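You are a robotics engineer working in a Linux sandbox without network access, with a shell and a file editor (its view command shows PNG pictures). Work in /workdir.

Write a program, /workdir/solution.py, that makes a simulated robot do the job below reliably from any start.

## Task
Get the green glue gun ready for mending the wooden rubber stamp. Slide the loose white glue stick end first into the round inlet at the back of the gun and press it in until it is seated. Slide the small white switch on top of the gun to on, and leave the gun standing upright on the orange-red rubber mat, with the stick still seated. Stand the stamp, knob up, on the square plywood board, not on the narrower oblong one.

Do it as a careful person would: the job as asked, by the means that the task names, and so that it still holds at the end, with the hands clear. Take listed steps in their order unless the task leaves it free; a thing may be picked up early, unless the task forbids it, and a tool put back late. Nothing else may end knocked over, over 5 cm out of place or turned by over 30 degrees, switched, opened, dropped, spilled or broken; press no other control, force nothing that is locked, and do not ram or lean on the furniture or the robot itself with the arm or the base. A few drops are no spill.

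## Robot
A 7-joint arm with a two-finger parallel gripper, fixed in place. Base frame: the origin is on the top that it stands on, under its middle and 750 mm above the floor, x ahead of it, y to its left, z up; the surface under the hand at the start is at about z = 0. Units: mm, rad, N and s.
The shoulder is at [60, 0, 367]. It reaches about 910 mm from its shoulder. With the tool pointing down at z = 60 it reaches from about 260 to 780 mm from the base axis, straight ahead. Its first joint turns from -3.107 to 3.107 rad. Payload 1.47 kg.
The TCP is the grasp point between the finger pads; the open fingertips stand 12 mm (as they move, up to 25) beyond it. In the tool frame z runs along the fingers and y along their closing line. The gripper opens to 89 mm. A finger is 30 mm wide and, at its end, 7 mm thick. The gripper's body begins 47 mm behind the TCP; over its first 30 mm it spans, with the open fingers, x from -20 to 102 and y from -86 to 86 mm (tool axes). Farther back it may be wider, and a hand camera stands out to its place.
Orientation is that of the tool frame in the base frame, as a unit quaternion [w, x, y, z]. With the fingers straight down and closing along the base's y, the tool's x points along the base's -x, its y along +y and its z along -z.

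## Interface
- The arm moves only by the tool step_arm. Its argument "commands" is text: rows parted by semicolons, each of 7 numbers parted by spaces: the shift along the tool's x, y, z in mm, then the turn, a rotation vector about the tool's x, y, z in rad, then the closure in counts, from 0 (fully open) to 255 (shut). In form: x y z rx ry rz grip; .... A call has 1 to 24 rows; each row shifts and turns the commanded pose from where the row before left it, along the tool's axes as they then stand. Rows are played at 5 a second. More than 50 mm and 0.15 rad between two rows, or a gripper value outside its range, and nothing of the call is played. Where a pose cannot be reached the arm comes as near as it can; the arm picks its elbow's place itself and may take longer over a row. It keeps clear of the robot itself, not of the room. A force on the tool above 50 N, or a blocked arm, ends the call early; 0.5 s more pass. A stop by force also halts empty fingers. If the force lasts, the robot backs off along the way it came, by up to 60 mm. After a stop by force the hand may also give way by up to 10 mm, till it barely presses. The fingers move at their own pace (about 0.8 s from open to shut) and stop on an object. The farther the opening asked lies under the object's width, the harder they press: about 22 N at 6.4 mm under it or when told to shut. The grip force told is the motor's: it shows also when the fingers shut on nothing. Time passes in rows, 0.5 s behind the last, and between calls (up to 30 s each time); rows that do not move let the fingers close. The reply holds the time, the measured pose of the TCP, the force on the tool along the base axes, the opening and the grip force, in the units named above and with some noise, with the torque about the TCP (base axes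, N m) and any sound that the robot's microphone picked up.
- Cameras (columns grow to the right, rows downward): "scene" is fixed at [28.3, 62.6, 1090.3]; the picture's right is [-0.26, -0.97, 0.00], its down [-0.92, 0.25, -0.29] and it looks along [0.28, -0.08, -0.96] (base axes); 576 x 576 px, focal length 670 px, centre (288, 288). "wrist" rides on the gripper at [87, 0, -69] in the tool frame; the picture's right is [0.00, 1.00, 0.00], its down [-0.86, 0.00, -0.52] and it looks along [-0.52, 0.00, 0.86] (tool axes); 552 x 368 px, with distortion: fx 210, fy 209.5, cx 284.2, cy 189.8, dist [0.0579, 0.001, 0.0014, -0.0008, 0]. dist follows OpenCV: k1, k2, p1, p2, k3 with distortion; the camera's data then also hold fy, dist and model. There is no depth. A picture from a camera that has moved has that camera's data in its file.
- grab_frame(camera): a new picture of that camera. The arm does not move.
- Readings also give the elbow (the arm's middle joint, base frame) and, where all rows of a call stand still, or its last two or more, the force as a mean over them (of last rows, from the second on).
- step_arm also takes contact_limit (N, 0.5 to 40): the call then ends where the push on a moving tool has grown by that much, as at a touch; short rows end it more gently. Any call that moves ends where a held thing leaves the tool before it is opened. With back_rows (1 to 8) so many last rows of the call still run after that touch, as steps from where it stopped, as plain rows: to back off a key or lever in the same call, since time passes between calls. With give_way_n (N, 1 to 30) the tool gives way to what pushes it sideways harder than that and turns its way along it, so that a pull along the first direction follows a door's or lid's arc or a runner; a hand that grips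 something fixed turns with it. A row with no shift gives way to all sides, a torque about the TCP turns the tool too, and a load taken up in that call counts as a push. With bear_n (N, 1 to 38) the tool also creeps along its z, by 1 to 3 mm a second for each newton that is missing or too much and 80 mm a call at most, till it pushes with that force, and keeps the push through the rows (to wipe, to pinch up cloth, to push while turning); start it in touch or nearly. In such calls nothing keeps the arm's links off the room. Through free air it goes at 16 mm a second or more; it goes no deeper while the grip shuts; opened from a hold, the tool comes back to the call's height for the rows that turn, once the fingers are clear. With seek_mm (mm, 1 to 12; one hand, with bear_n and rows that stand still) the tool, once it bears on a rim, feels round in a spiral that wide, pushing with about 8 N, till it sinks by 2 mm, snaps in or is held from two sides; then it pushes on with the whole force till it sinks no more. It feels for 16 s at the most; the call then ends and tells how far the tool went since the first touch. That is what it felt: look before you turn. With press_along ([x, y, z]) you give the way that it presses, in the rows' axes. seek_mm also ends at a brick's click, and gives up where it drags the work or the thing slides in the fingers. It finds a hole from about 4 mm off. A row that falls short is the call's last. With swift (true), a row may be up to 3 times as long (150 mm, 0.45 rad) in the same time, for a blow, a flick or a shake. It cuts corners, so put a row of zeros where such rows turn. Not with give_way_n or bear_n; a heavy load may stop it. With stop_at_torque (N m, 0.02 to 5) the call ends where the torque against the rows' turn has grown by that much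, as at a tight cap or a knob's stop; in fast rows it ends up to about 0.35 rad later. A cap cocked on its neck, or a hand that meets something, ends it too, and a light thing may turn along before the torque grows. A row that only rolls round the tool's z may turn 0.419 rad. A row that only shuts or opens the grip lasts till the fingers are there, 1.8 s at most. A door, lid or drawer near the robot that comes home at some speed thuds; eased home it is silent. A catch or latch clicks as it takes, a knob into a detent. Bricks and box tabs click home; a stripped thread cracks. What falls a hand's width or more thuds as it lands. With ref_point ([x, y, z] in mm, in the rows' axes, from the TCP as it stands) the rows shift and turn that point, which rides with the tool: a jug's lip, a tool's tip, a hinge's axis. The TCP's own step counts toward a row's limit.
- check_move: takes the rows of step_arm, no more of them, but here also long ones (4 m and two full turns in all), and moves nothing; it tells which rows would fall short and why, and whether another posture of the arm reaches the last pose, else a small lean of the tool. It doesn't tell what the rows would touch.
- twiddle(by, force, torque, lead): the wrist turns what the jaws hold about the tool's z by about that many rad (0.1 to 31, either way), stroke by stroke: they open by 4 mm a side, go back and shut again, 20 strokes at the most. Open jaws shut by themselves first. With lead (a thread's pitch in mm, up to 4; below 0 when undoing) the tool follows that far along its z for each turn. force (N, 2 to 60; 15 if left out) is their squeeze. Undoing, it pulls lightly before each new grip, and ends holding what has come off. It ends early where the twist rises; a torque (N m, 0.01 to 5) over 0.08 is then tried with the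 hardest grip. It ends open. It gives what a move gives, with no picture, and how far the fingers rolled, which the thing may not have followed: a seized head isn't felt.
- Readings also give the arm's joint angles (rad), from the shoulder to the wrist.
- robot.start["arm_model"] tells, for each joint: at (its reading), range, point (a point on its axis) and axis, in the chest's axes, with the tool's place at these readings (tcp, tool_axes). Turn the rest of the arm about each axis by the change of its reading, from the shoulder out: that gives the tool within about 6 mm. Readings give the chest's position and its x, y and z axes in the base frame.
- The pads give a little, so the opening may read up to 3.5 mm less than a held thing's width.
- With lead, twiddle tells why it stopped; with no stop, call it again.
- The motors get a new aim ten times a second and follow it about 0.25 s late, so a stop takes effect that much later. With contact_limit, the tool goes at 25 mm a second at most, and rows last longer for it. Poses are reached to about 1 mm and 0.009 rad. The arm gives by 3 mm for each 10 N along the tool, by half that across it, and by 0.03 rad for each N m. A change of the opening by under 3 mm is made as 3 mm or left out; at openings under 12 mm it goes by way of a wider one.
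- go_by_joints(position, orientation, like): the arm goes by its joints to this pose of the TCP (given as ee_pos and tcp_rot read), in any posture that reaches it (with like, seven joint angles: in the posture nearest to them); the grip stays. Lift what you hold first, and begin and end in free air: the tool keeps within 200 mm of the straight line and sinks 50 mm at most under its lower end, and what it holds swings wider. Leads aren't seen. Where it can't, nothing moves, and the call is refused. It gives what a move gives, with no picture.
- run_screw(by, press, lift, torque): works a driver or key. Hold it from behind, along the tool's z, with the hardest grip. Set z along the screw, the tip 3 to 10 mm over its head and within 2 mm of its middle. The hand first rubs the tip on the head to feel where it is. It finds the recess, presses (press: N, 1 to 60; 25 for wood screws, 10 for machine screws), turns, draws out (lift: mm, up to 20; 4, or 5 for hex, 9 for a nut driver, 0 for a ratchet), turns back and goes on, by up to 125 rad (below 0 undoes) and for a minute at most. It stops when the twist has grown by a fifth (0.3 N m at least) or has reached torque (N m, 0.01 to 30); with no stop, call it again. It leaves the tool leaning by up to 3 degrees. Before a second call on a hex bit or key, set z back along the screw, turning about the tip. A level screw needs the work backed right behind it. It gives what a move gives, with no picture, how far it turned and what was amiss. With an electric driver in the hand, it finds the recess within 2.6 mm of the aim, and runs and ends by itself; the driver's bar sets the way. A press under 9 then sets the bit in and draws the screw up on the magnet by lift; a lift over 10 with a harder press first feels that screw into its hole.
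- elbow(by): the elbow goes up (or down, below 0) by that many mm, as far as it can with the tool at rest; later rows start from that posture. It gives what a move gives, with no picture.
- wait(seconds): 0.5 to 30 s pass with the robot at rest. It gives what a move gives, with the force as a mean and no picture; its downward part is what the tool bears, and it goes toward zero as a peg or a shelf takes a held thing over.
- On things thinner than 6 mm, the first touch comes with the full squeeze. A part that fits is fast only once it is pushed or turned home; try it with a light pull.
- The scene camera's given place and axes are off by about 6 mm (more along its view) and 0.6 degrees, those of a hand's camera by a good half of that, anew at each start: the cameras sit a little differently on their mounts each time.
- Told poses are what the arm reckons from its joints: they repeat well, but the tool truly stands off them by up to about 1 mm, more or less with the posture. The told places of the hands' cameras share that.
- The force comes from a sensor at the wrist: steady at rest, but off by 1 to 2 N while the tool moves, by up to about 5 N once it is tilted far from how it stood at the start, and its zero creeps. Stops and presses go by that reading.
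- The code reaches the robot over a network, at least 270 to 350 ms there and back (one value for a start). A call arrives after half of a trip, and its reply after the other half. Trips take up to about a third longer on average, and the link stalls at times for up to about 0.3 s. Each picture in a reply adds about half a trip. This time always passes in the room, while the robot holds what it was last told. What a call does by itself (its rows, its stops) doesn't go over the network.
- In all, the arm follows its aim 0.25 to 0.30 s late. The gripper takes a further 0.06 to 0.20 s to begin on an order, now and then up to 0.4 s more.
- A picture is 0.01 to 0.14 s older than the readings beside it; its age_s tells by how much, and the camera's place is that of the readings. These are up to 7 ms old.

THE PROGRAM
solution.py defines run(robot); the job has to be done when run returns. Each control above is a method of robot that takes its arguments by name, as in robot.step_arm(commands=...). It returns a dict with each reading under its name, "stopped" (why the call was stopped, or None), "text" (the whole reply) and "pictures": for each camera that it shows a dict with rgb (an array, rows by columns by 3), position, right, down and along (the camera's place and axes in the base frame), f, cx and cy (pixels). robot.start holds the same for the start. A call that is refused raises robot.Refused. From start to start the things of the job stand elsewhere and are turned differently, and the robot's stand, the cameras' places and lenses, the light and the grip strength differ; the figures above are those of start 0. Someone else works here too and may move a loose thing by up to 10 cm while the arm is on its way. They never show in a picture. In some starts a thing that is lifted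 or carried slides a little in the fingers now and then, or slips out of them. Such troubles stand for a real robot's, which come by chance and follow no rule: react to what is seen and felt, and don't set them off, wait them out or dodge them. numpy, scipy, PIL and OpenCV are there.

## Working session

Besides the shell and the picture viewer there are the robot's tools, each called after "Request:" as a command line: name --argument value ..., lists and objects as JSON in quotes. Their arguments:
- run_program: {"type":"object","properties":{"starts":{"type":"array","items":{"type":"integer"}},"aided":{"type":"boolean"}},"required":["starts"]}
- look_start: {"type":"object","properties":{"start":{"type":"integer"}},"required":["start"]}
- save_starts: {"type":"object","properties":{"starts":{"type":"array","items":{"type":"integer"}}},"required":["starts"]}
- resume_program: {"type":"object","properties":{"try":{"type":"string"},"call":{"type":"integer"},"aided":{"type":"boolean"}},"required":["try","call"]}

Start 0 reads:
time: 0.0
ee_pos: [417.4, 12.1, 377.1]
tcp_rot: [0.001, 0.0, 1.0, 0.003]
ft_force: [0.0, 0.0, 0.0]
ft_torque: [0.0, 0.0, 0.0]
opening: 88.8
finger_force: 0.1
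joint angles: [1.354, -0.883, -0.942, 2.243, -0.674, 1.527, -2.475]
elbow: [56.9, -211.0, 577.1]
chest position: [0.1, 0.2, 367.1]
chest axes: [[1.0, -0.0002, 0.0], [0.0002, 1.0, 0.0], [0.0, 0.0, 1.0]]
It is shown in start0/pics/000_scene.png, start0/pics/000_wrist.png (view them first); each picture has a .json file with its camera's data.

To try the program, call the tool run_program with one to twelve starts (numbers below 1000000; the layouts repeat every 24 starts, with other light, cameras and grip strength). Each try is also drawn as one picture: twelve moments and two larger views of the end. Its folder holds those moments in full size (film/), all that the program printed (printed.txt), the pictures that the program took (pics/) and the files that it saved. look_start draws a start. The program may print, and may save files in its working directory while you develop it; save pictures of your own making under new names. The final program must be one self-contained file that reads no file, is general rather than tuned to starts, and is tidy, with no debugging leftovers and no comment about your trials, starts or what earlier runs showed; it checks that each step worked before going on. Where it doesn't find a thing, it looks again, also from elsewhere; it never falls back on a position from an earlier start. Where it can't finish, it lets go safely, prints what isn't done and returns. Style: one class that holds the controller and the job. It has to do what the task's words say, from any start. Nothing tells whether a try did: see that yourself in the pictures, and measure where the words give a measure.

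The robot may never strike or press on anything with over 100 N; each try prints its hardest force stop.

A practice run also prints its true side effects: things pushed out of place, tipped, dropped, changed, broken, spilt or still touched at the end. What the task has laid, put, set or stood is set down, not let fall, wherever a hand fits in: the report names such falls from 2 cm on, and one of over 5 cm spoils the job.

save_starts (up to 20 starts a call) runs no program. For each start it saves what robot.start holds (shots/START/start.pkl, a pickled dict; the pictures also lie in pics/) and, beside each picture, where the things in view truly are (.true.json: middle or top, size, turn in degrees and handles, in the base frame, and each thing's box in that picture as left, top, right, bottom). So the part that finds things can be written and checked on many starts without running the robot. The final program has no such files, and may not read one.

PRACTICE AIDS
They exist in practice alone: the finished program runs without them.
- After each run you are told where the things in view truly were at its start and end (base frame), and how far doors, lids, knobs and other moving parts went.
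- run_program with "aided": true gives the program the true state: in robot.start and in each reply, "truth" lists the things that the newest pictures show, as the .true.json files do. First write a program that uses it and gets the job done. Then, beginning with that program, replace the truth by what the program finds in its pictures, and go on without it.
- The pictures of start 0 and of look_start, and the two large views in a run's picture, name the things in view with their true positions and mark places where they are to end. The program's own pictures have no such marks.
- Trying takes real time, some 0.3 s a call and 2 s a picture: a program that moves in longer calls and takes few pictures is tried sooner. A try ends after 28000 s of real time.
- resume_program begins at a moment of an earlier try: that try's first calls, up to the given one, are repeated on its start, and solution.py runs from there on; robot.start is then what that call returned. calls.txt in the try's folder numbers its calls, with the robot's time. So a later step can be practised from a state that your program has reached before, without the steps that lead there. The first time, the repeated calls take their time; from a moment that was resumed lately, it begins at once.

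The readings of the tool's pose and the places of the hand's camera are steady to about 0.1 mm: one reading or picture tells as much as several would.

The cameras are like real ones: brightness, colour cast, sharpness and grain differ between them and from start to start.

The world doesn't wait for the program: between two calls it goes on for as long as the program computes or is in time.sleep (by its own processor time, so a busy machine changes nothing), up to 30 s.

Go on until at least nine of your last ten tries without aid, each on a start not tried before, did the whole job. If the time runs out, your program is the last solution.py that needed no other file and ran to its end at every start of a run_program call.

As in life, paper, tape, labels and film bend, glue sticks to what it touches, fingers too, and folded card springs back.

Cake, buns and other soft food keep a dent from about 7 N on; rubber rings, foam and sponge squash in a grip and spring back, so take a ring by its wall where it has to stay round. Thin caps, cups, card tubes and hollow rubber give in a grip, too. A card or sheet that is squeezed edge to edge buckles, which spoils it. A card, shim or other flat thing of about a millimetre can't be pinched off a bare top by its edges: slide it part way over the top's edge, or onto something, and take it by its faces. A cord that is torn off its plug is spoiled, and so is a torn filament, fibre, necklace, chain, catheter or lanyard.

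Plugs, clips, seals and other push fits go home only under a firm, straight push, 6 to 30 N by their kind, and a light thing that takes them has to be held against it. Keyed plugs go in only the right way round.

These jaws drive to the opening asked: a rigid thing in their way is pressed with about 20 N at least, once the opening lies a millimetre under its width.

```bash
cd /workdir; ls -laR . | head -50; cat start0/pics/*.json; nproc; python3 -c "import cv2, scipy, numpy; print(cv2.__version__, scipy.__version__, numpy.__version__)"; python3 --version
```

```text
.:
total 16
drwxr-xr-x  4 agent agent 4096 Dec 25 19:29 .
drwxr-xr-x 22 root  root  4096 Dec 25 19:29 ..
drwxr-xr-x  2 agent agent 4096 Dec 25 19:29 pics
drwxr-xr-x  3 agent agent 4096 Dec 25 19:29 start0

./pics:
total 8
drwxr-xr-x 2 agent agent 4096 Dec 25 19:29 .
drwxr-xr-x 4 agent agent 4096 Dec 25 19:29 ..

./start0:
total 12
drwxr-xr-x 3 agent agent 4096 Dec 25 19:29 .
drwxr-xr-x 4 agent agent 4096 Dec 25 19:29 ..
drwxr-xr-x 2 agent agent 4096 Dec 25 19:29 pics

./start0/pics:
total 844
drwxr-xr-x 2 agent agent   4096 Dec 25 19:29 .
drwxr-xr-x 3 agent agent   4096 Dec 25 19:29 ..
-rw-r--r-- 1 agent agent    195 Jan  1  1970 000_scene.json
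-rw-r--r-- 1 agent agent 529883 Jan  1  1970 000_scene.png
-rw-r--r-- 1 agent agent    268 Jan  1  1970 000_wrist.json
-rw-r--r-- 1 agent agent 313194 Jan  1  1970 000_wrist.png
{"position": [28.3, 62.6, 1090.3], "right": [-0.2576, -0.9663, 0.0], "down": [-0.9234, 0.2462, -0.2945], "along": [0.2845, -0.0758, -0.9557], "f": 670.2, "cx": 288.0, "cy": 288.0, "age_s": 0.066}{"position": [331.3, 11.9, 447.2], "right": [0.0009, 1.0, 0.0053], "down": [0.8558, -0.0035, 0.5173], "along": [0.5173, 0.0041, -0.8558], "f": 210.0, "cx": 284.2, "cy": 189.8, "fy": 209.5, "dist": [0.0579, 0.001, 0.0014, -0.0008, 0], "model": "radial", "age_s": 0.029}2
4.12.0 1.16.1 2.3.5
Python 3.13.15
```

View /workdir/start0/pics/000_scene.png

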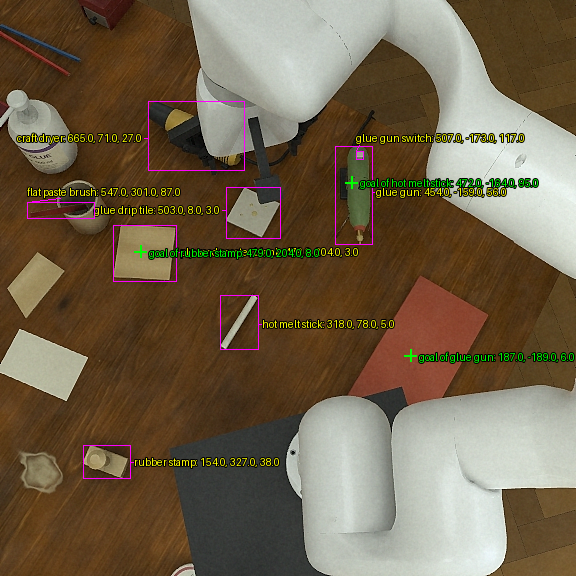

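View /workdir/start0/pics/000_wrist.png

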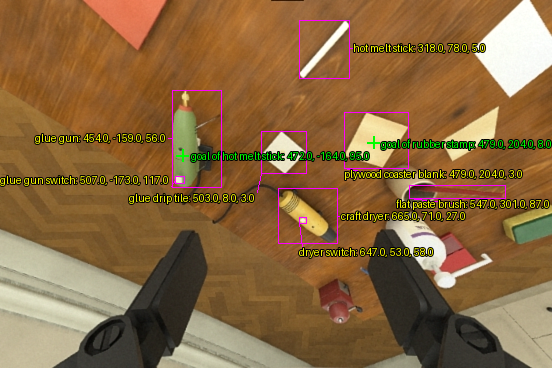

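Request:
save_starts --starts '[0,1,2,3,4,5,6,7,8,9,10,11,12,13,14,15,16,17,18,19]'

```text
shots/0: start.pkl, pics/000_scene.true.json, pics/000_wrist.true.json
shots/1: start.pkl, pics/000_scene.true.json, pics/000_wrist.true.json
shots/2: start.pkl, pics/000_scene.true.json, pics/000_wrist.true.json
shots/3: start.pkl, pics/000_scene.true.json, pics/000_wrist.true.json
shots/4: start.pkl, pics/000_scene.true.json, pics/000_wrist.true.json
shots/5: start.pkl, pics/000_scene.true.json, pics/000_wrist.true.json
shots/6: start.pkl, pics/000_scene.true.json, pics/000_wrist.true.json
shots/7: start.pkl, pics/000_scene.true.json, pics/000_wrist.true.json
shots/8: start.pkl, pics/000_scene.true.json, pics/000_wrist.true.json
shots/9: start.pkl, pics/000_scene.true.json, pics/000_wrist.true.json
shots/10: start.pkl, pics/000_scene.true.json, pics/000_wrist.true.json
shots/11: start.pkl, pics/000_scene.true.json, pics/000_wrist.true.json
shots/12: start.pkl, pics/000_scene.true.json, pics/000_wrist.true.json
shots/13: start.pkl, pics/000_scene.true.json, pics/000_wrist.true.json
shots/14: start.pkl, pics/000_scene.true.json, pics/000_wrist.true.json
shots/15: start.pkl, pics/000_scene.true.json, pics/000_wrist.true.json
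shots/16: start.pkl, pics/000_scene.true.json, pics/000_wrist.true.json
shots/17: start.pkl, pics/000_scene.true.json, pics/000_wrist.true.json
shots/18: start.pkl, pics/000_scene.true.json, pics/000_wrist.true.json
shots/19: start.pkl, pics/000_scene.true.json, pics/000_wrist.true.json
```

```bash
cd /workdir; ls -R shots/0; cat shots/0/pics/000_scene.true.json; echo; cat shots/0/pics/000_wrist.true.json; echo; python3 -c "
import pickle
d=pickle.load(open('shots/0/start.pkl','rb'))
for k,v in d.items():
    if k=='pictures':
        for c,p in v.items(): print(c,{a:(b if a!='rgb' else b.shape) for a,b in p.items()})
    else: print(k,v)
"
```

```text
shots/0:
pics
start.pkl

shots/0/pics:
000_scene.json
000_scene.png
000_scene.true.json
000_wrist.json
000_wrist.png
000_wrist.true.json
{"time_s": 0.0, "things": [{"name": "hot melt stick", "centre": [318.0, 78.0, 5.0], "size": [11.0, 11.0, 100.0], "yaw": -135.0, "tilt": 90, "foot_top_z": [-1.0, 12.0], "box": [220, 295, 258, 349]}, {"name": "glue gun inlet", "top": [472.0, -164.0, 95.0], "size": [13.0, 13.0], "yaw": 120.0}, {"name": "glue gun switch", "centre": [507.0, -173.0, 117.0], "handles": [[507.0, -173.0, 119.0]], "moves": "slides", "axis": [-0.96, 0.26, 0.0], "now": 0.0, "shut_open": [0.0, 9.0], "box": [356, 151, 363, 159]}, {"name": "rubber stamp", "centre": [154.0, 327.0, 38.0], "size": [64.0, 30.0, 76.0], "yaw": 56.0, "tilt": 0, "foot_top_z": [0.0, 76.0], "box": [83, 445, 130, 478]}, {"name": "plywood coaster blank", "centre": [479.0, 204.0, 3.0], "size": [95.0, 95.0, 5.0], "yaw": 72.0, "tilt": 0, "foot_top_z": [0.0, 5.0], "box": [113, 225, 176, 281]}, {"name": "glue gun", "centre": [454.0, -159.0, 56.0], "size": [178.0, 66.0, 114.0], "yaw": 165.0, "tilt": 0, "foot_top_z": [-1.0, 113.0], "box": [335, 146, 372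, 244]}, {"name": "iron rest", "top": [187.0, -189.0, 6.0], "size": [120.0, 240.0], "yaw": 43.0}, {"name": "glue drip tile", "centre": [503.0, 8.0, 3.0], "size": [70.0, 70.0, 5.0], "yaw": 49.0, "tilt": 0, "foot_top_z": [0.0, 5.0], "box": [226, 187, 280, 238]}, {"name": "dryer switch", "centre": [647.0, 53.0, 58.0], "handles": [[647.0, 53.0, 60.0]], "moves": "slides", "axis": [0.71, 0.71, 0.0], "now": 0.0, "shut_open": [0.0, 9.0]}, {"name": "craft dryer", "centre": [665.0, 71.0, 27.0], "size": [180.0, 50.0, 54.0], "yaw": 45.0, "tilt": 0, "foot_top_z": [0.0, 54.0], "box": [148, 101, 244, 170]}, {"name": "flat paste brush", "centre": [547.0, 301.0, 87.0], "size": [16.0, 12.0, 190.0], "yaw": 45.0, "tilt": 33, "foot_top_z": [4.0, 170.0], "box": [27, 202, 94, 218]}]}
{"time_s": 0.0, "things": [{"name": "hot melt stick", "centre": [318.0, 78.0, 5.0], "size": [11.0, 11.0, 100.0], "yaw": -135.0, "tilt": 90, "foot_top_z": [-1.0, 12.0], "box": [299, 20, 349, 78]}, {"name": "glue gun inlet", "top": [472.0, -164.0, 95.0], "size": [13.0, 13.0], "yaw": 120.0}, {"name": "glue gun switch", "centre": [507.0, -173.0, 117.0], "handles": [[507.0, -173.0, 119.0]], "moves": "slides", "axis": [-0.96, 0.26, 0.0], "now": 0.0, "shut_open": [0.0, 9.0], "box": [175, 176, 184, 183]}, {"name": "rubber stamp", "centre": [154.0, 327.0, 38.0], "size": [64.0, 30.0, 76.0], "yaw": 56.0, "tilt": 0, "foot_top_z": [0.0, 76.0]}, {"name": "plywood coaster blank", "centre": [479.0, 204.0, 3.0], "size": [95.0, 95.0, 5.0], "yaw": 72.0, "tilt": 0, "foot_top_z": [0.0, 5.0], "box": [344, 112, 408, 168]}, {"name": "glue gun", "centre": [454.0, -159.0, 56.0], "size": [178.0, 66.0, 114.0], "yaw": 165.0, "tilt": 0, "foot_top_z": [-1.0, 113.0], "box": [172, 90, 221, 187]}, {"name": "iron rest", "top": [187.0, -189.0, 6.0],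 "size": [120.0, 240.0], "yaw": 43.0}, {"name": "glue drip tile", "centre": [503.0, 8.0, 3.0], "size": [70.0, 70.0, 5.0], "yaw": 49.0, "tilt": 0, "foot_top_z": [0.0, 5.0], "box": [261, 131, 306, 173]}, {"name": "dryer switch", "centre": [647.0, 53.0, 58.0], "handles": [[647.0, 53.0, 60.0]], "moves": "slides", "axis": [0.71, 0.71, 0.0], "now": 0.0, "shut_open": [0.0, 9.0], "box": [299, 217, 306, 223]}, {"name": "craft dryer", "centre": [665.0, 71.0, 27.0], "size": [180.0, 50.0, 54.0], "yaw": 45.0, "tilt": 0, "foot_top_z": [0.0, 54.0], "box": [278, 188, 337, 243]}, {"name": "flat paste brush", "centre": [547.0, 301.0, 87.0], "size": [16.0, 12.0, 190.0], "yaw": 45.0, "tilt": 33, "foot_top_z": [4.0, 170.0], "box": [409, 185, 505, 198]}]}
stopped None
text time: 0.0
ee_pos: [417.4, 12.1, 377.1]
tcp_rot: [0.001, 0.0, 1.0, 0.003]
ft_force: [0.0, 0.0, 0.0]
ft_torque: [0.0, 0.0, 0.0]
opening: 88.8
finger_force: 0.1
joint angles: [1.354, -0.883, -0.942, 2.243, -0.674, 1.527, -2.475]
elbow: [56.9, -211.0, 577.1]
chest position: [0.1, 0.2, 367.1]
chest axes: [[1.0, -0.0002, 0.0], [0.0002, 1.0, 0.0], [0.0, 0.0, 1.0]]
time 0.0
ee_pos [417.4, 12.1, 377.1]
tcp_rot [0.001, 0.0, 1.0, 0.003]
ft_force [0.0, 0.0, 0.0]
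ft_torque [0.0, 0.0, 0.0]
opening 88.8
finger_force 0.1
joint angles [1.354, -0.883, -0.942, 2.243, -0.674, 1.527, -2.475]
elbow [56.9, -211.0, 577.1]
chest position [0.1, 0.2, 367.1]
chest axes [[1.0, -0.0002, 0.0], [0.0002, 1.0, 0.0], [0.0, 0.0, 1.0]]
scene {'position': array([  28.3,   62.6, 1090.3]), 'right': array([-0.2576, -0.9663,  0.    ]), 'down': array([-0.9234,  0.2462, -0.2945]), 'along': array([ 0.2845, -0.0758, -0.9557]), 'f': 670.2, 'cx': 288.0, 'cy': 288.0, 'age_s': 0.066, 'rgb': (576, 576, 3)}
wrist {'position': array([331.3,  11.9, 447.2]), 'right': array([9.0e-04, 1.0e+00, 5.3e-03]), 'down': array([ 0.8558, -0.0035,  0.5173]), 'along': array([ 0.5173,  0.0041, -0.8558]), 'f': 210.0, 'cx': 284.2, 'cy': 189.8, 'fy': 209.5, 'dist': array([ 0.0579,  0.001 ,  0.0014, -0.0008,  0.    ]), 'model': 'radial', 'age_s': 0.029, 'rgb': (368, 552, 3)}
arm_model {'at': [1.35368, -0.88383, -0.943, 2.24275, -0.67317, 1.52734, -2.474], 'range': [[-3.05433, 3.05433], [-2.02458, 2.05949], [-3.05433, 3.05433], [-0.05236, 3.15905], [-3.05433, 3.05433], [-1.65806, 3.10669], [-3.05433, 3.05433]], 'point': [[60.0, 0.0, 0.0], [60.0, 0.0, 0.0], [11.2, -221.2, 185.9], [56.9, -211.3, 209.7], [357.7, -36.2, 256.6], [357.7, -36.2, 256.6], [417.5, 11.4, 159.9]], 'axis': [[0.0, 0.0, 1.0], [-0.9765, 0.2154, 0.0], [-0.1666, -0.755, 0.6342], [-0.463, 0.6277, 0.6257], [0.785, 0.6183, -0.0394], [-0.6186, 0.7857, 0.0035], [0.0011, 0.0053, -1.0]], 'slides': [False, False, False, False, False, False, False], 'tcp': [417.6, 12.2, 10.1], 'tool_axes': [[-1.0, 0.0005, -0.0011], [0.0005, 1.0, 0.0053], [0.0011, 0.0053, -1.0]]}
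```

Request:
save_starts --starts '[20,21,22,23,24,25,26,27,28,29,30,31,32,33,34,35,36,37,38,39]'

```text
shots/20: start.pkl, pics/000_scene.true.json, pics/000_wrist.true.json
shots/21: start.pkl, pics/000_scene.true.json, pics/000_wrist.true.json
shots/22: start.pkl, pics/000_scene.true.json, pics/000_wrist.true.json
shots/23: start.pkl, pics/000_scene.true.json, pics/000_wrist.true.json
shots/24: start.pkl, pics/000_scene.true.json, pics/000_wrist.true.json
shots/25: start.pkl, pics/000_scene.true.json, pics/000_wrist.true.json
shots/26: start.pkl, pics/000_scene.true.json, pics/000_wrist.true.json
shots/27: start.pkl, pics/000_scene.true.json, pics/000_wrist.true.json
shots/28: start.pkl, pics/000_scene.true.json, pics/000_wrist.true.json
shots/29: start.pkl, pics/000_scene.true.json, pics/000_wrist.true.json
shots/30: start.pkl, pics/000_scene.true.json, pics/000_wrist.true.json
shots/31: start.pkl, pics/000_scene.true.json, pics/000_wrist.true.json
shots/32: start.pkl, pics/000_scene.true.json, pics/000_wrist.true.json
shots/33: start.pkl, pics/000_scene.true.json, pics/000_wrist.true.json
shots/34: start.pkl, pics/000_scene.true.json, pics/000_wrist.true.json
shots/35: start.pkl, pics/000_scene.true.json, pics/000_wrist.true.json
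shots/36: start.pkl, pics/000_scene.true.json, pics/000_wrist.true.json
shots/37: start.pkl, pics/000_scene.true.json, pics/000_wrist.true.json
shots/38: start.pkl, pics/000_scene.true.json, pics/000_wrist.true.json
shots/39: start.pkl, pics/000_scene.true.json, pics/000_wrist.true.json
```

```bash
cd /workdir; mkdir -p tmp tools; cat > tools/mont.py <<'E'
import pickle, numpy as np, cv2, sys
def load(s): return pickle.load(open(f'/workdir/shots/{s}/start.pkl','rb'))
for k in range(4):
    ims=[]
    for s in range(k*6,k*6+6):
        im=load(s)['pictures']['scene']['rgb'].copy()
        cv2.putText(im,str(s),(5,25),0,0.9,(255,255,0),2)
        ims.append(im)
    m=np.vstack([np.hstack(ims[:3]),np.hstack(ims[3:])])
    cv2.imwrite(f'/workdir/tmp/m{k}.png',m[...,::-1])
E
python3 tools/mont.py; python3 - <<'E'
import json,pickle
for s in range(24):
    T={}
    for c in ('scene','wrist'):
        for t in json.load(open(f'/workdir/shots/{s}/pics/000_{c}.true.json'))['things']: T[t['name']]=t
    d=pickle.load(open(f'/workdir/shots/{s}/start.pkl','rb'))
    def f(n):
        t=T.get(n)
        if not t: return 'None'
        return f"{[int(x) for x in t.get('centre',t.get('top'))]} {[int(x) for x in t['size']]} {int(t['yaw'])}"
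    print(s,'G',f('glue gun'),'| S',f('hot melt stick'),'| St',f('rubber stamp'),'| B',f('plywood coaster blank'),'| M',f('iron rest'))
E
```

```text
0 G [454, -159, 56] [178, 66, 114] 165 | S [318, 78, 5] [11, 11, 100] -135 | St [154, 327, 38] [64, 30, 76] 56 | B [479, 204, 3] [95, 95, 5] 72 | M [187, -189, 6] [120, 240] 43
1 G [402, 201, 56] [178, 66, 114] 162 | S [220, 280, 5] [11, 11, 100] -90 | St [84, 427, 38] [64, 30, 76] -9 | B [256, 376, 3] [95, 95, 5] -151 | M [350, -36, 6] [120, 240] -152
2 G [374, -137, 56] [178, 66, 114] -159 | S [283, 42, 5] [11, 11, 100] -135 | St [219, 246, 38] [64, 30, 76] 1 | B [422, 149, 3] [95, 95, 5] -93 | M [112, -226, 6] [120, 240] 143
3 G [166, -387, 56] [178, 66, 114] -29 | S [280, -220, 5] [11, 11, 100] 180 | St [502, -142, 38] [64, 30, 76] -26 | B [420, -252, 3] [95, 95, 5] 52 | M [-4, -220, 6] [120, 240] 98
4 G [448, -166, 56] [178, 66, 114] 19 | S [318, 78, 5] [11, 11, 100] -135 | St [194, 148, 38] [64, 30, 76] -145 | B [198, 325, 3] [95, 95, 5] 9 | M None
5 G [256, -373, 56] [178, 66, 114] 42 | S [177, -205, 5] [11, 11, 100] -135 | St [235, 20, 38] [64, 30, 76] 129 | B [268, -81, 3] [95, 95, 5] -146 | M [54, -330, 6] [120, 240] -22
6 G [288, -420, 56] [178, 66, 114] 47 | S [177, -205, 5] [11, 11, 100] -135 | St [318, 31, 38] [64, 30, 76] 95 | B [488, -96, 3] [95, 95, 5] -81 | M [-12, -470, 6] [120, 240] -18
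7 G [558, -256, 56] [178, 66, 114] -15 | S [270, -120, 5] [11, 11, 100] -90 | St [338, 15, 38] [64, 30, 76] 111 | B [200, 24, 3] [95, 95, 5] -118 | M [235, -368, 6] [120, 240] -171
8 G [224, -477, 56] [178, 66, 114] 129 | S [177, -205, 5] [11, 11, 100] -135 | St [269, -231, 38] [64, 30, 76] -133 | B [279, -36, 3] [95, 95, 5] -90 | M [-6, -362, 6] [120, 240] 176
9 G [391, -209, 56] [178, 66, 114] 163 | S [270, -120, 5] [11, 11, 100] -90 | St [74, -223, 38] [64, 30, 76] 151 | B [258, -8, 3] [95, 95, 5] 12 | M [332, -414, 6] [120, 240] 63
10 G [422, -78, 56] [178, 66, 114] 111 | S [318, 78, 5] [11, 11, 100] -135 | St [187, 323, 38] [64, 30, 76] 84 | B [436, 97, 3] [95, 95, 5] 51 | M [232, -204, 6] [120, 240] -134
11 G [458, 202, 56] [178, 66, 114] 138 | S [220, 280, 5] [11, 11, 100] -90 | St [232, 386, 38] [64, 30, 76] -101 | B [72, 338, 3] [95, 95, 5] -147 | M [456, -41, 6] [120, 240] 55
12 G [422, -194, 56] [178, 66, 114] -138 | S [270, -120, 5] [11, 11, 100] -90 | St [158, -224, 38] [64, 30, 76] -131 | B [165, 330, 3] [95, 95, 5] 106 | M [390, -378, 6] [120, 240] -99
13 G [360, -219, 56] [178, 66, 114] 178 | S [247, 7, 5] [11, 11, 100] -135 | St [178, 98, 38] [64, 30, 76] 143 | B [309, 57, 3] [95, 95, 5] 28 | M [99, -246, 6] [120, 240] -131
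14 G [364, 217, 56] [178, 66, 114] 107 | S [170, 280, 5] [11, 11, 100] -90 | St [194, 336, 38] [64, 30, 76] -16 | B [174, 420, 3] [95, 95, 5] 175 | M [373, 1, 6] [120, 240] -112
15 G [309, -221, 56] [178, 66, 114] 154 | S [270, -120, 5] [11, 11, 100] -90 | St [59, -180, 38] [64, 30, 76] -83 | B [309, 71, 3] [95, 95, 5] -97 | M [333, -414, 6] [120, 240] -77
16 G [447, -102, 56] [178, 66, 114] -19 | S [318, 78, 5] [11, 11, 100] -135 | St [197, 218, 38] [64, 30, 76] 21 | B [378, 153, 3] [95, 95, 5] 116 | M [197, -196, 6] [120, 240] -162
17 G [353, -283, 56] [178, 66, 114] 170 | S [270, -120, 5] [11, 11, 100] -90 | St [205, -187, 38] [64, 30, 76] -70 | B [302, 67, 3] [95, 95, 5] -21 | M [367, -451, 6] [120, 240] -93
18 G [335, -141, 56] [178, 66, 114] -56 | S [318, 78, 5] [11, 11, 100] -135 | St [163, 437, 38] [64, 30, 76] -9 | B [190, 277, 3] [95, 95, 5] 21 | M [204, -237, 6] [120, 240] 41
19 G [420, 159, 56] [178, 66, 114] -19 | S [170, 280, 5] [11, 11, 100] -90 | St [204, 371, 38] [64, 30, 76] 162 | B [307, 482, 3] [95, 95, 5] -153 | M [376, -46, 6] [120, 240] -132
20 G [525, -228, 56] [178, 66, 114] 81 | S [270, -120, 5] [11, 11, 100] -90 | St [96, -198, 38] [64, 30, 76] -142 | B [309, -5, 3] [95, 95, 5] 30 | M [249, -342, 6] [120, 240] -102
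21 G [441, -207, 56] [178, 66, 114] 13 | S [270, -120, 5] [11, 11, 100] -90 | St [0, -197, 38] [64, 30, 76] 69 | B [312, 22, 3] [95, 95, 5] -140 | M [364, -441, 6] [120, 240] 117
22 G [354, -103, 56] [178, 66, 114] 162 | S [354, 42, 5] [11, 11, 100] -135 | St [190, 47, 38] [64, 30, 76] -26 | B [277, 165, 3] [95, 95, 5] 61 | M [226, -281, 6] [120, 240] -39
23 G [446, -214, 56] [178, 66, 114] -70 | S [283, 42, 5] [11, 11, 100] -135 | St [218, 24, 38] [64, 30, 76] 53 | B [373, 105, 3] [95, 95, 5] -79 | M [160, -272, 6] [120, 240] 36
```

View /workdir/tmp/m0.png

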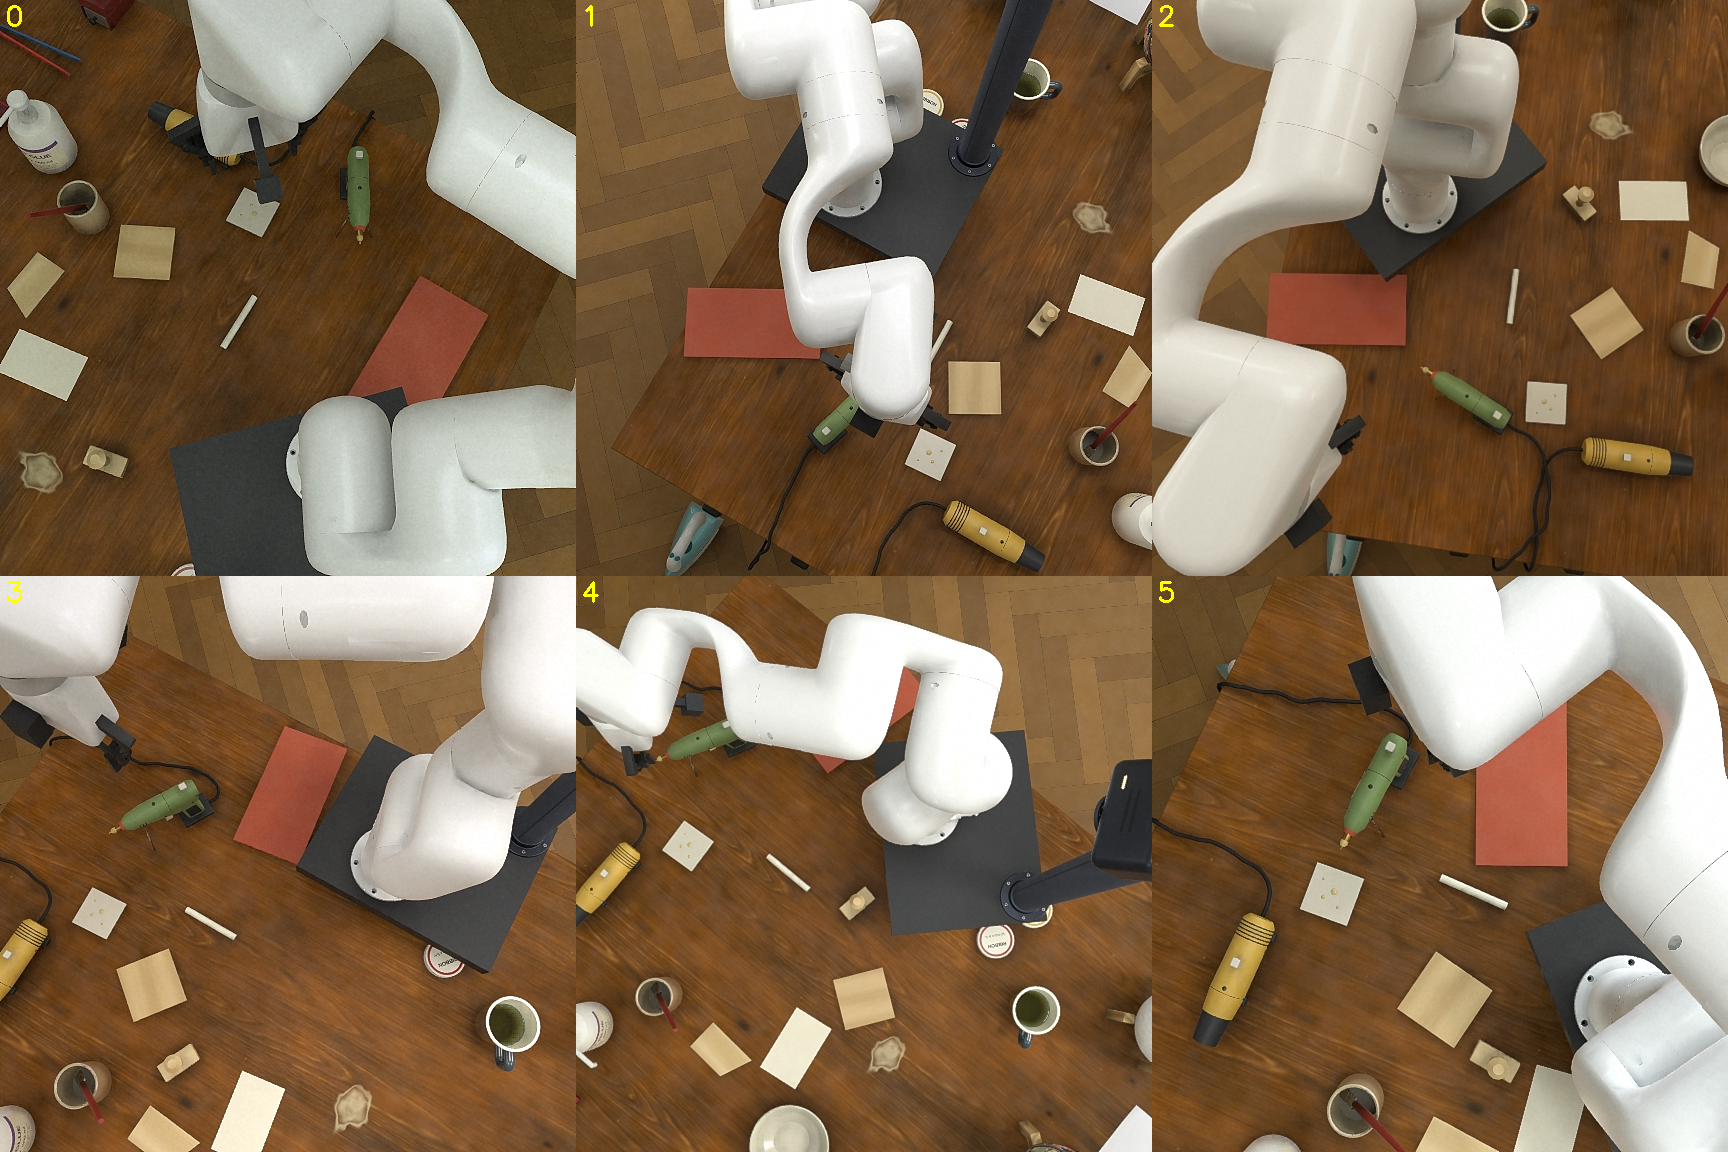

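View /workdir/tmp/m1.png

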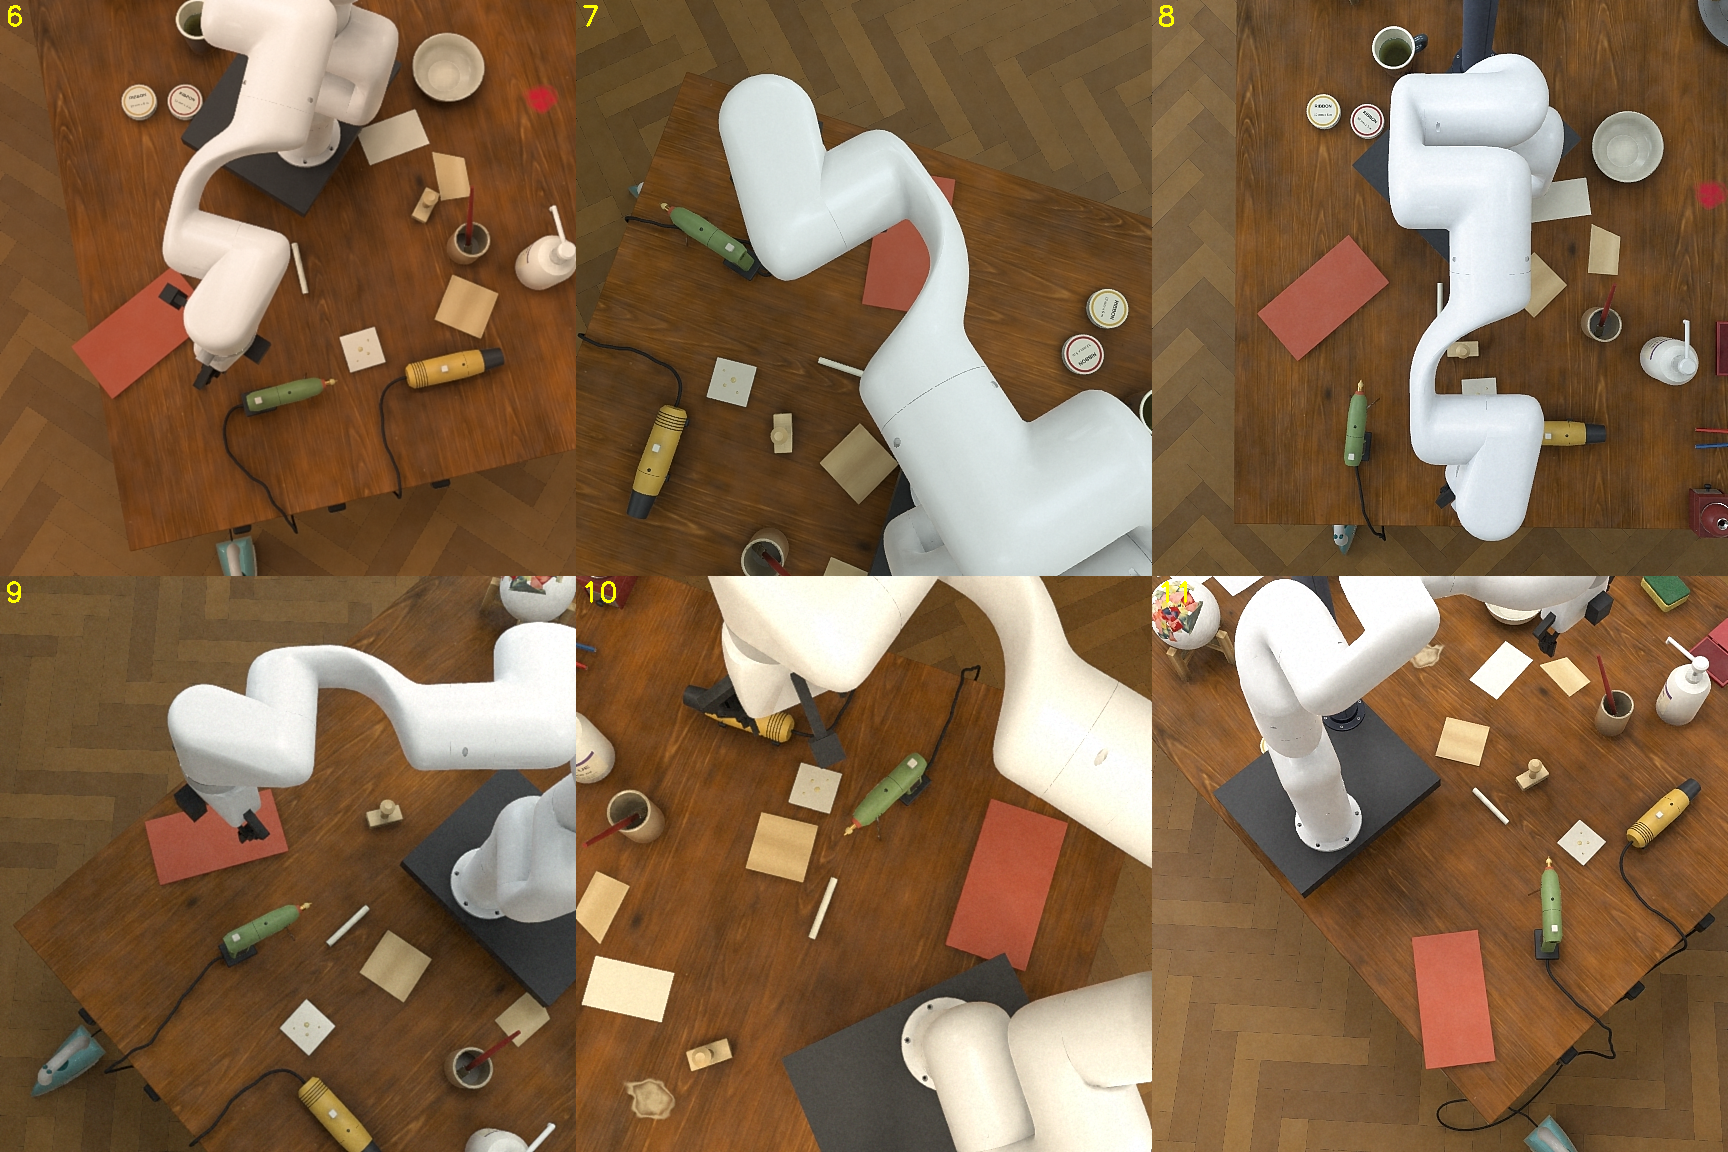

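View /workdir/tmp/m2.png

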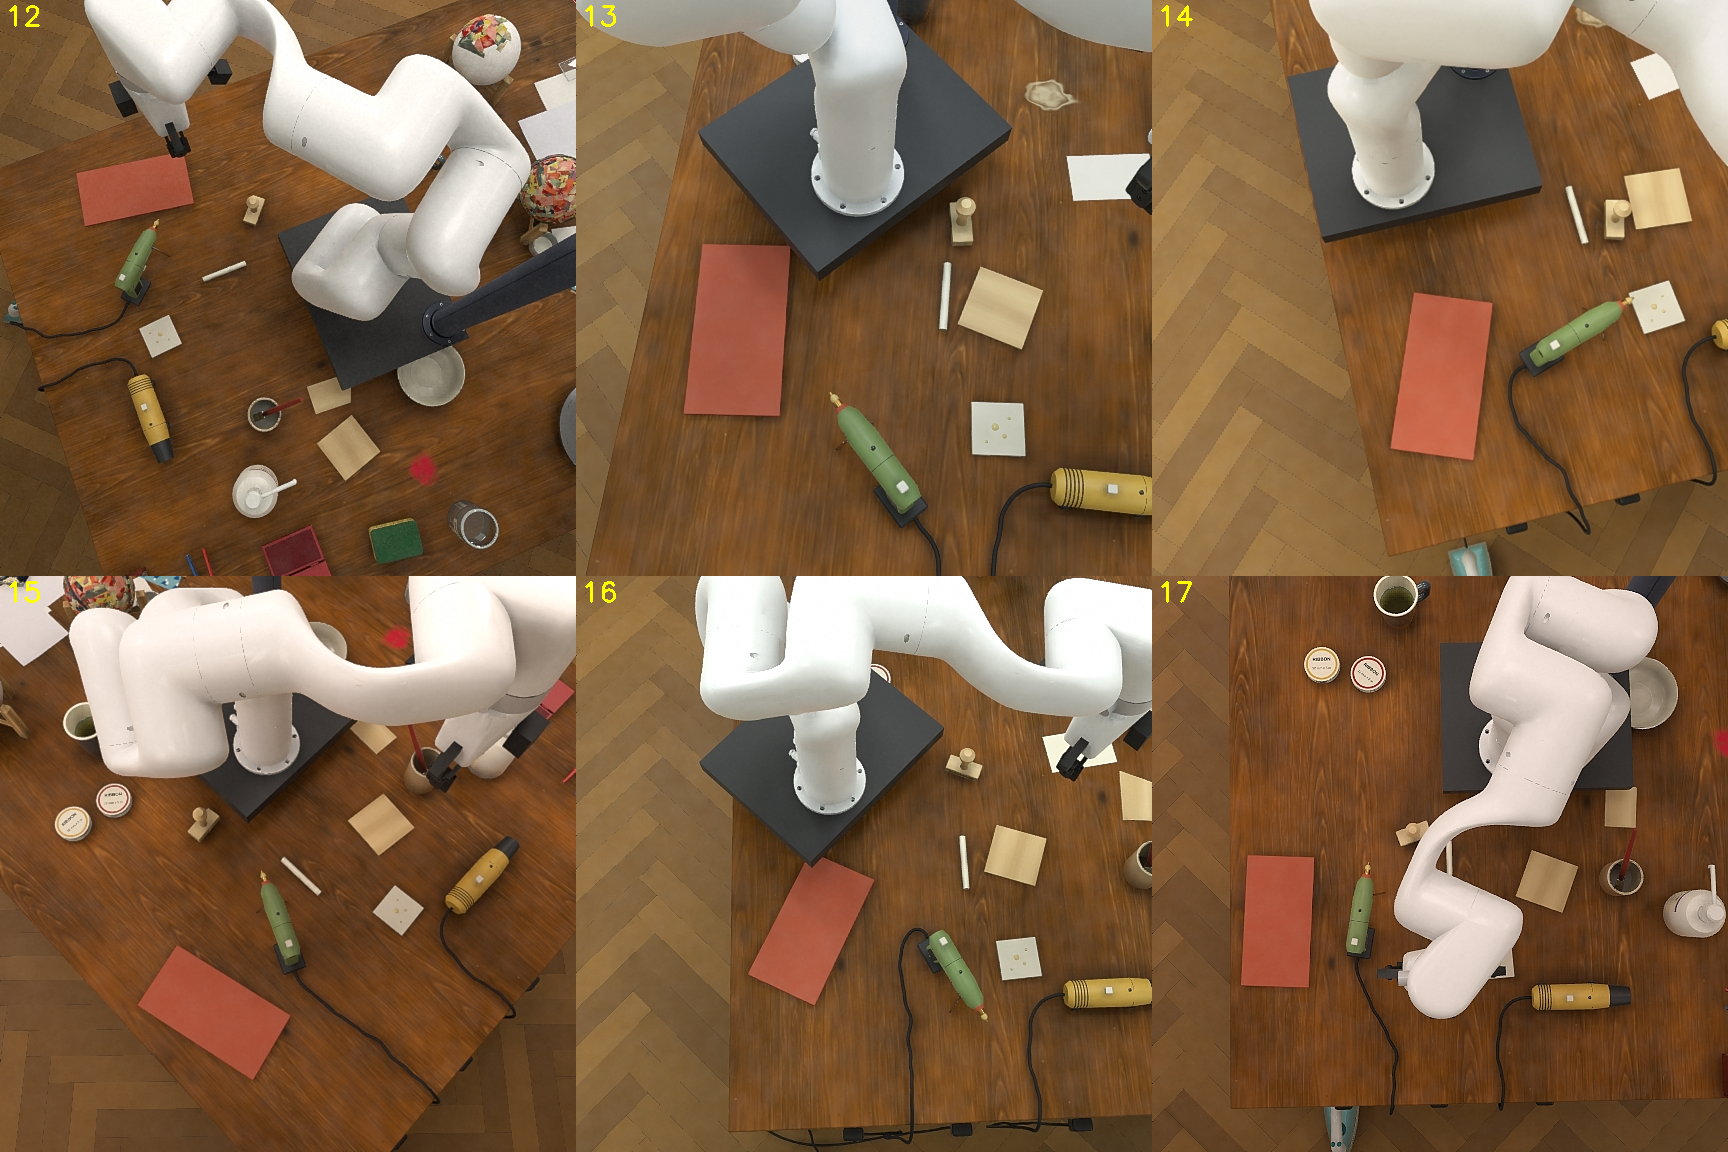

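View /workdir/tmp/m3.png

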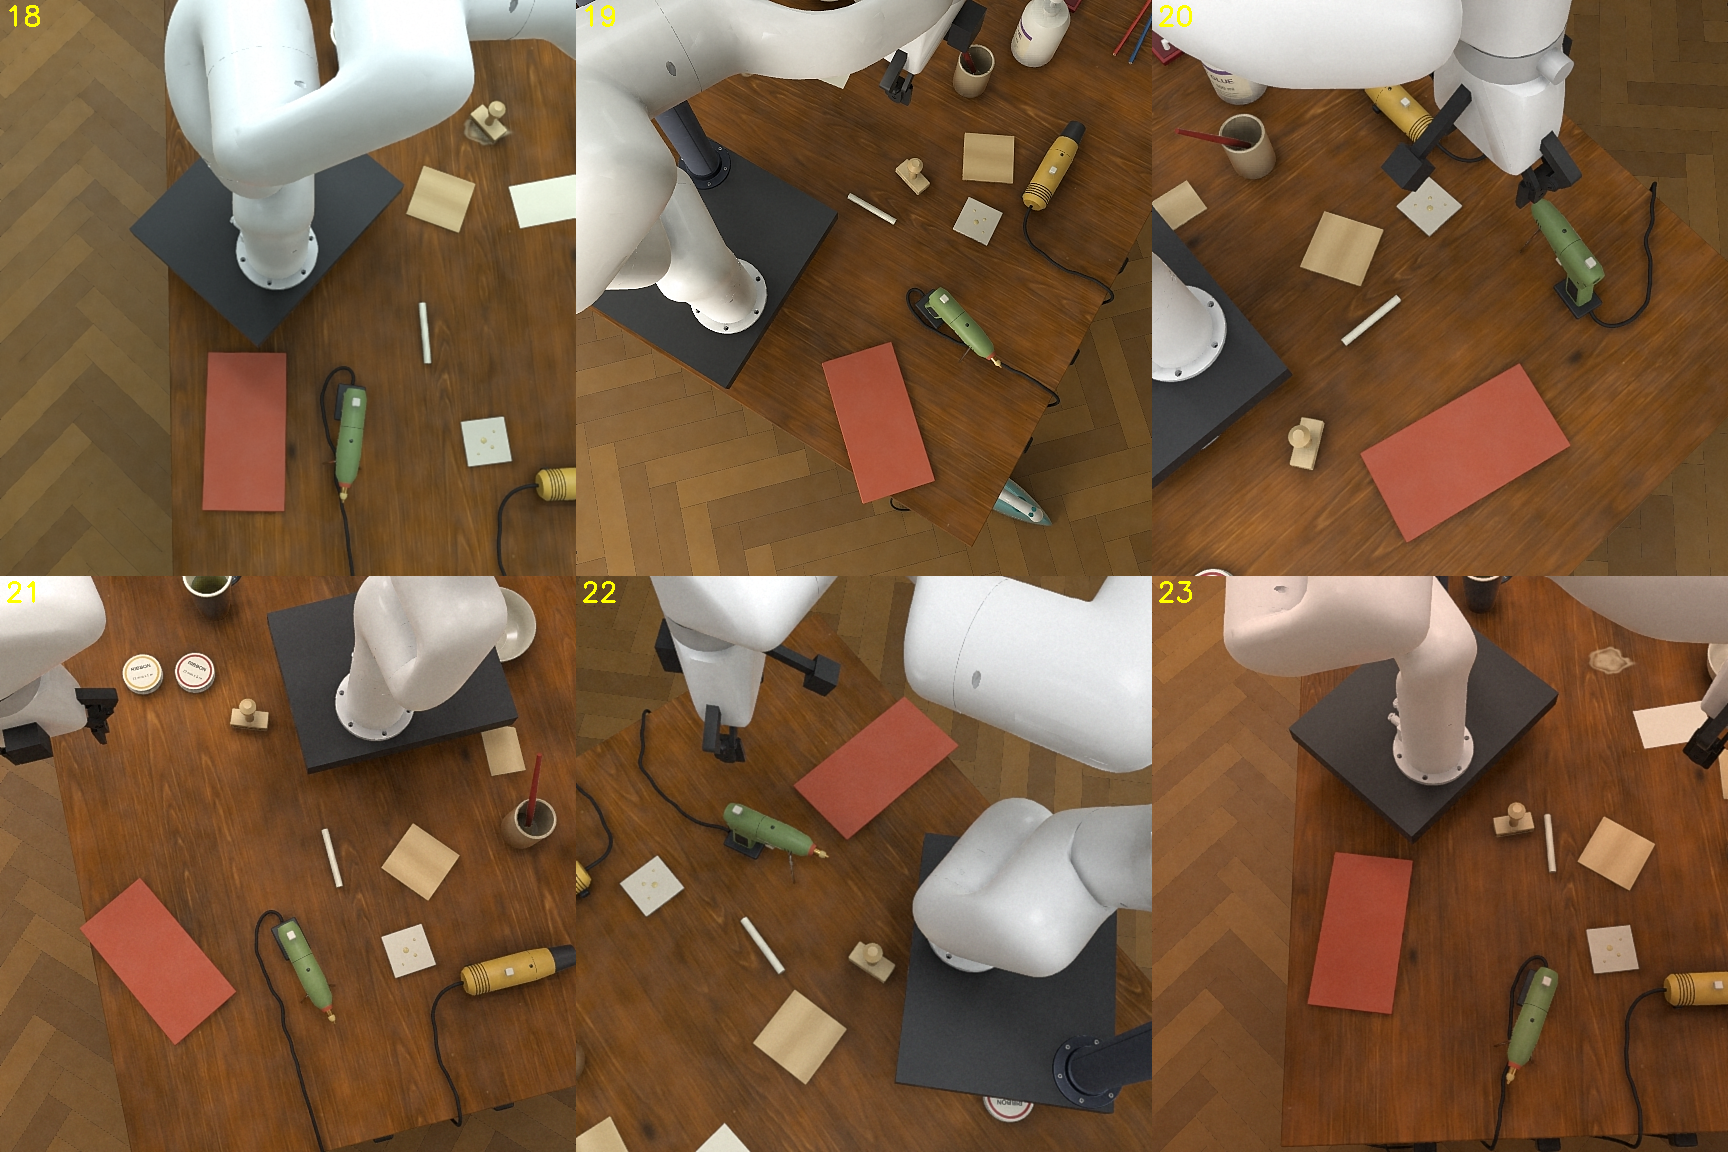

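```bash
cd /workdir; cat > tools/base.py <<'E'
import numpy as np, cv2, pickle
from scipy.spatial.transform import Rotation as Rot
def unit(v):
    v=np.asarray(v,float); return v/np.linalg.norm(v)
def q2R(q): return Rot.from_quat([q[1],q[2],q[3],q[0]]).as_matrix()
def R2q(R):
    x,y,z,w=Rot.from_matrix(R).as_quat(); return [float(w),float(x),float(y),float(z)]
def frame(z,x):
    z=unit(z); x=np.asarray(x,float); x=unit(x-z*(x@z)); return np.column_stack([x,np.cross(z,x),z])
def hd(a): return np.array([np.cos(a),np.sin(a),0.])
UP=np.array([0,0,1.])
CAM=np.array([87,0,-69.])
class B:
    def __init__(s,robot):
        s.r=robot; s.truth={}; s.take(robot.start); s.grip=0 if s.last['opening']>80 else 255; s.n=0
        s.p=s.pos.copy(); s.R=s.rot.copy()
    def take(s,rep):
        s.last=rep; s.pos=np.array(rep['ee_pos'],float); s.rot=q2R(rep['tcp_rot'])
        tr=rep.get('truth')
        if tr:
            for t in (tr['things'] if isinstance(tr,dict) else tr): s.truth[t['name']]=t
        return rep
    def rows(s,p,R,step=45,turn=0.14,grip=None,p0=None,R0=None):
        p0=s.pos if p0 is None else p0; R0=s.rot if R0 is None else R0
        rv=Rot.from_matrix(R0.T@R).as_rotvec()
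        n=int(max(1,np.ceil(np.linalg.norm(p-p0)/step),np.ceil(np.linalg.norm(rv)/turn)))
        out=[];Rc=R0
        for i in range(n):
            out.append([*(Rc.T@(p-p0)/n),*(rv/n),s.grip if grip is None else grip]); Rc=Rc@Rot.from_rotvec(rv/n).as_matrix()
        return out
    def txt(s,rows): return '; '.join(' '.join(f'{v:.4f}' for v in r[:6])+f' {int(r[6])}' for r in rows)
    def play(s,rows,**k):
        for i in range(0,len(rows),24):
            rep=s.take(s.r.step_arm(commands=s.txt(rows[i:i+24]),**k))
            if rep['stopped']: print('STOP',rep['stopped']); break
        return rep
    def move(s,p,R=None,step=45,turn=0.14,**k):
        R=s.rot if R is None else R
        return s.play(s.rows(np.asarray(p,float),R,step,turn),**k)
    def joints(s,p,R,like=None):
        k={} if like is None else {'like':list(like)}
        return s.take(s.r.go_by_joints(position=[float(v) for v in p],orientation=R2q(R),**k))
    def setgrip(s,g):
        s.grip=g; return s.play([[0,0,0,0,0,0,g]])
    def snap(s,cam='wrist',name=None):
        rep=s.r.grab_frame(camera=cam)
        if 'ee_pos' in rep: s.take(rep)
        pic=rep['pictures'][cam]
        pickle.dump({'pic':pic,'pos':s.pos,'rot':s.rot,'truth':rep.get('truth')},open(f'snap_{name or s.n}.pkl','wb')); s.n+=1
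        return pic
E
cat > tools/exp1.py <<'E'
def run(robot):
    b=B(robot)
    print(robot.start.keys()); print(type(robot.start['truth']))
    g=b.truth['glue gun']; c=np.array(g['centre']); f=hd(np.radians(g['yaw'])); l=np.cross(UP,f)
    rep=b.move(b.pos+[0,0,-20]); print(rep['text']); print(rep.keys(), list(rep.get('pictures',{})))
    def view(target,d,dist,name):
        # camera looks along d at target, upright picture
        d=unit(d); right=unit(np.cross(d,UP)) if abs(d[2])<0.99 else -l
        for sgn in (1,-1):
            y=-right*sgn; 
            down=np.cross(d,y)
            z=0.856*d-0.517*down; x=-0.517*d-0.856*down
            R=np.column_stack([x,y,z]); p=target-d*dist-R@CAM
            if z[2]<-0.2: break
        print(name,p,R[:,2],R[:,0])
        b.move([*b.pos[:2],300])
        try: b.joints([*p[:2],300],R)
        except robot.Refused as e: print('ref',e); return
        rep=b.move(p,R); print(rep['joint angles'],b.pos-p)
        b.snap(name=name)
    view(c+[0,0,30],-UP,230,'top')
    view(c,l-0.5*UP,210,'right')
    view(c,-l-0.5*UP,210,'left')
    view(c-89*f+[0,0,30],f-0.6*UP,170,'back')
    view(c+70*f,-f-0.6*UP,200,'front')
    print(robot.check_move(commands='0 0 -100 0 0 0 0; 900 0 0 0 0 0 0'))
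    print(robot.grab_frame(camera='scene')['text'])
E
cat tools/base.py tools/exp1.py > solution.py
```

```text
(no output)
```

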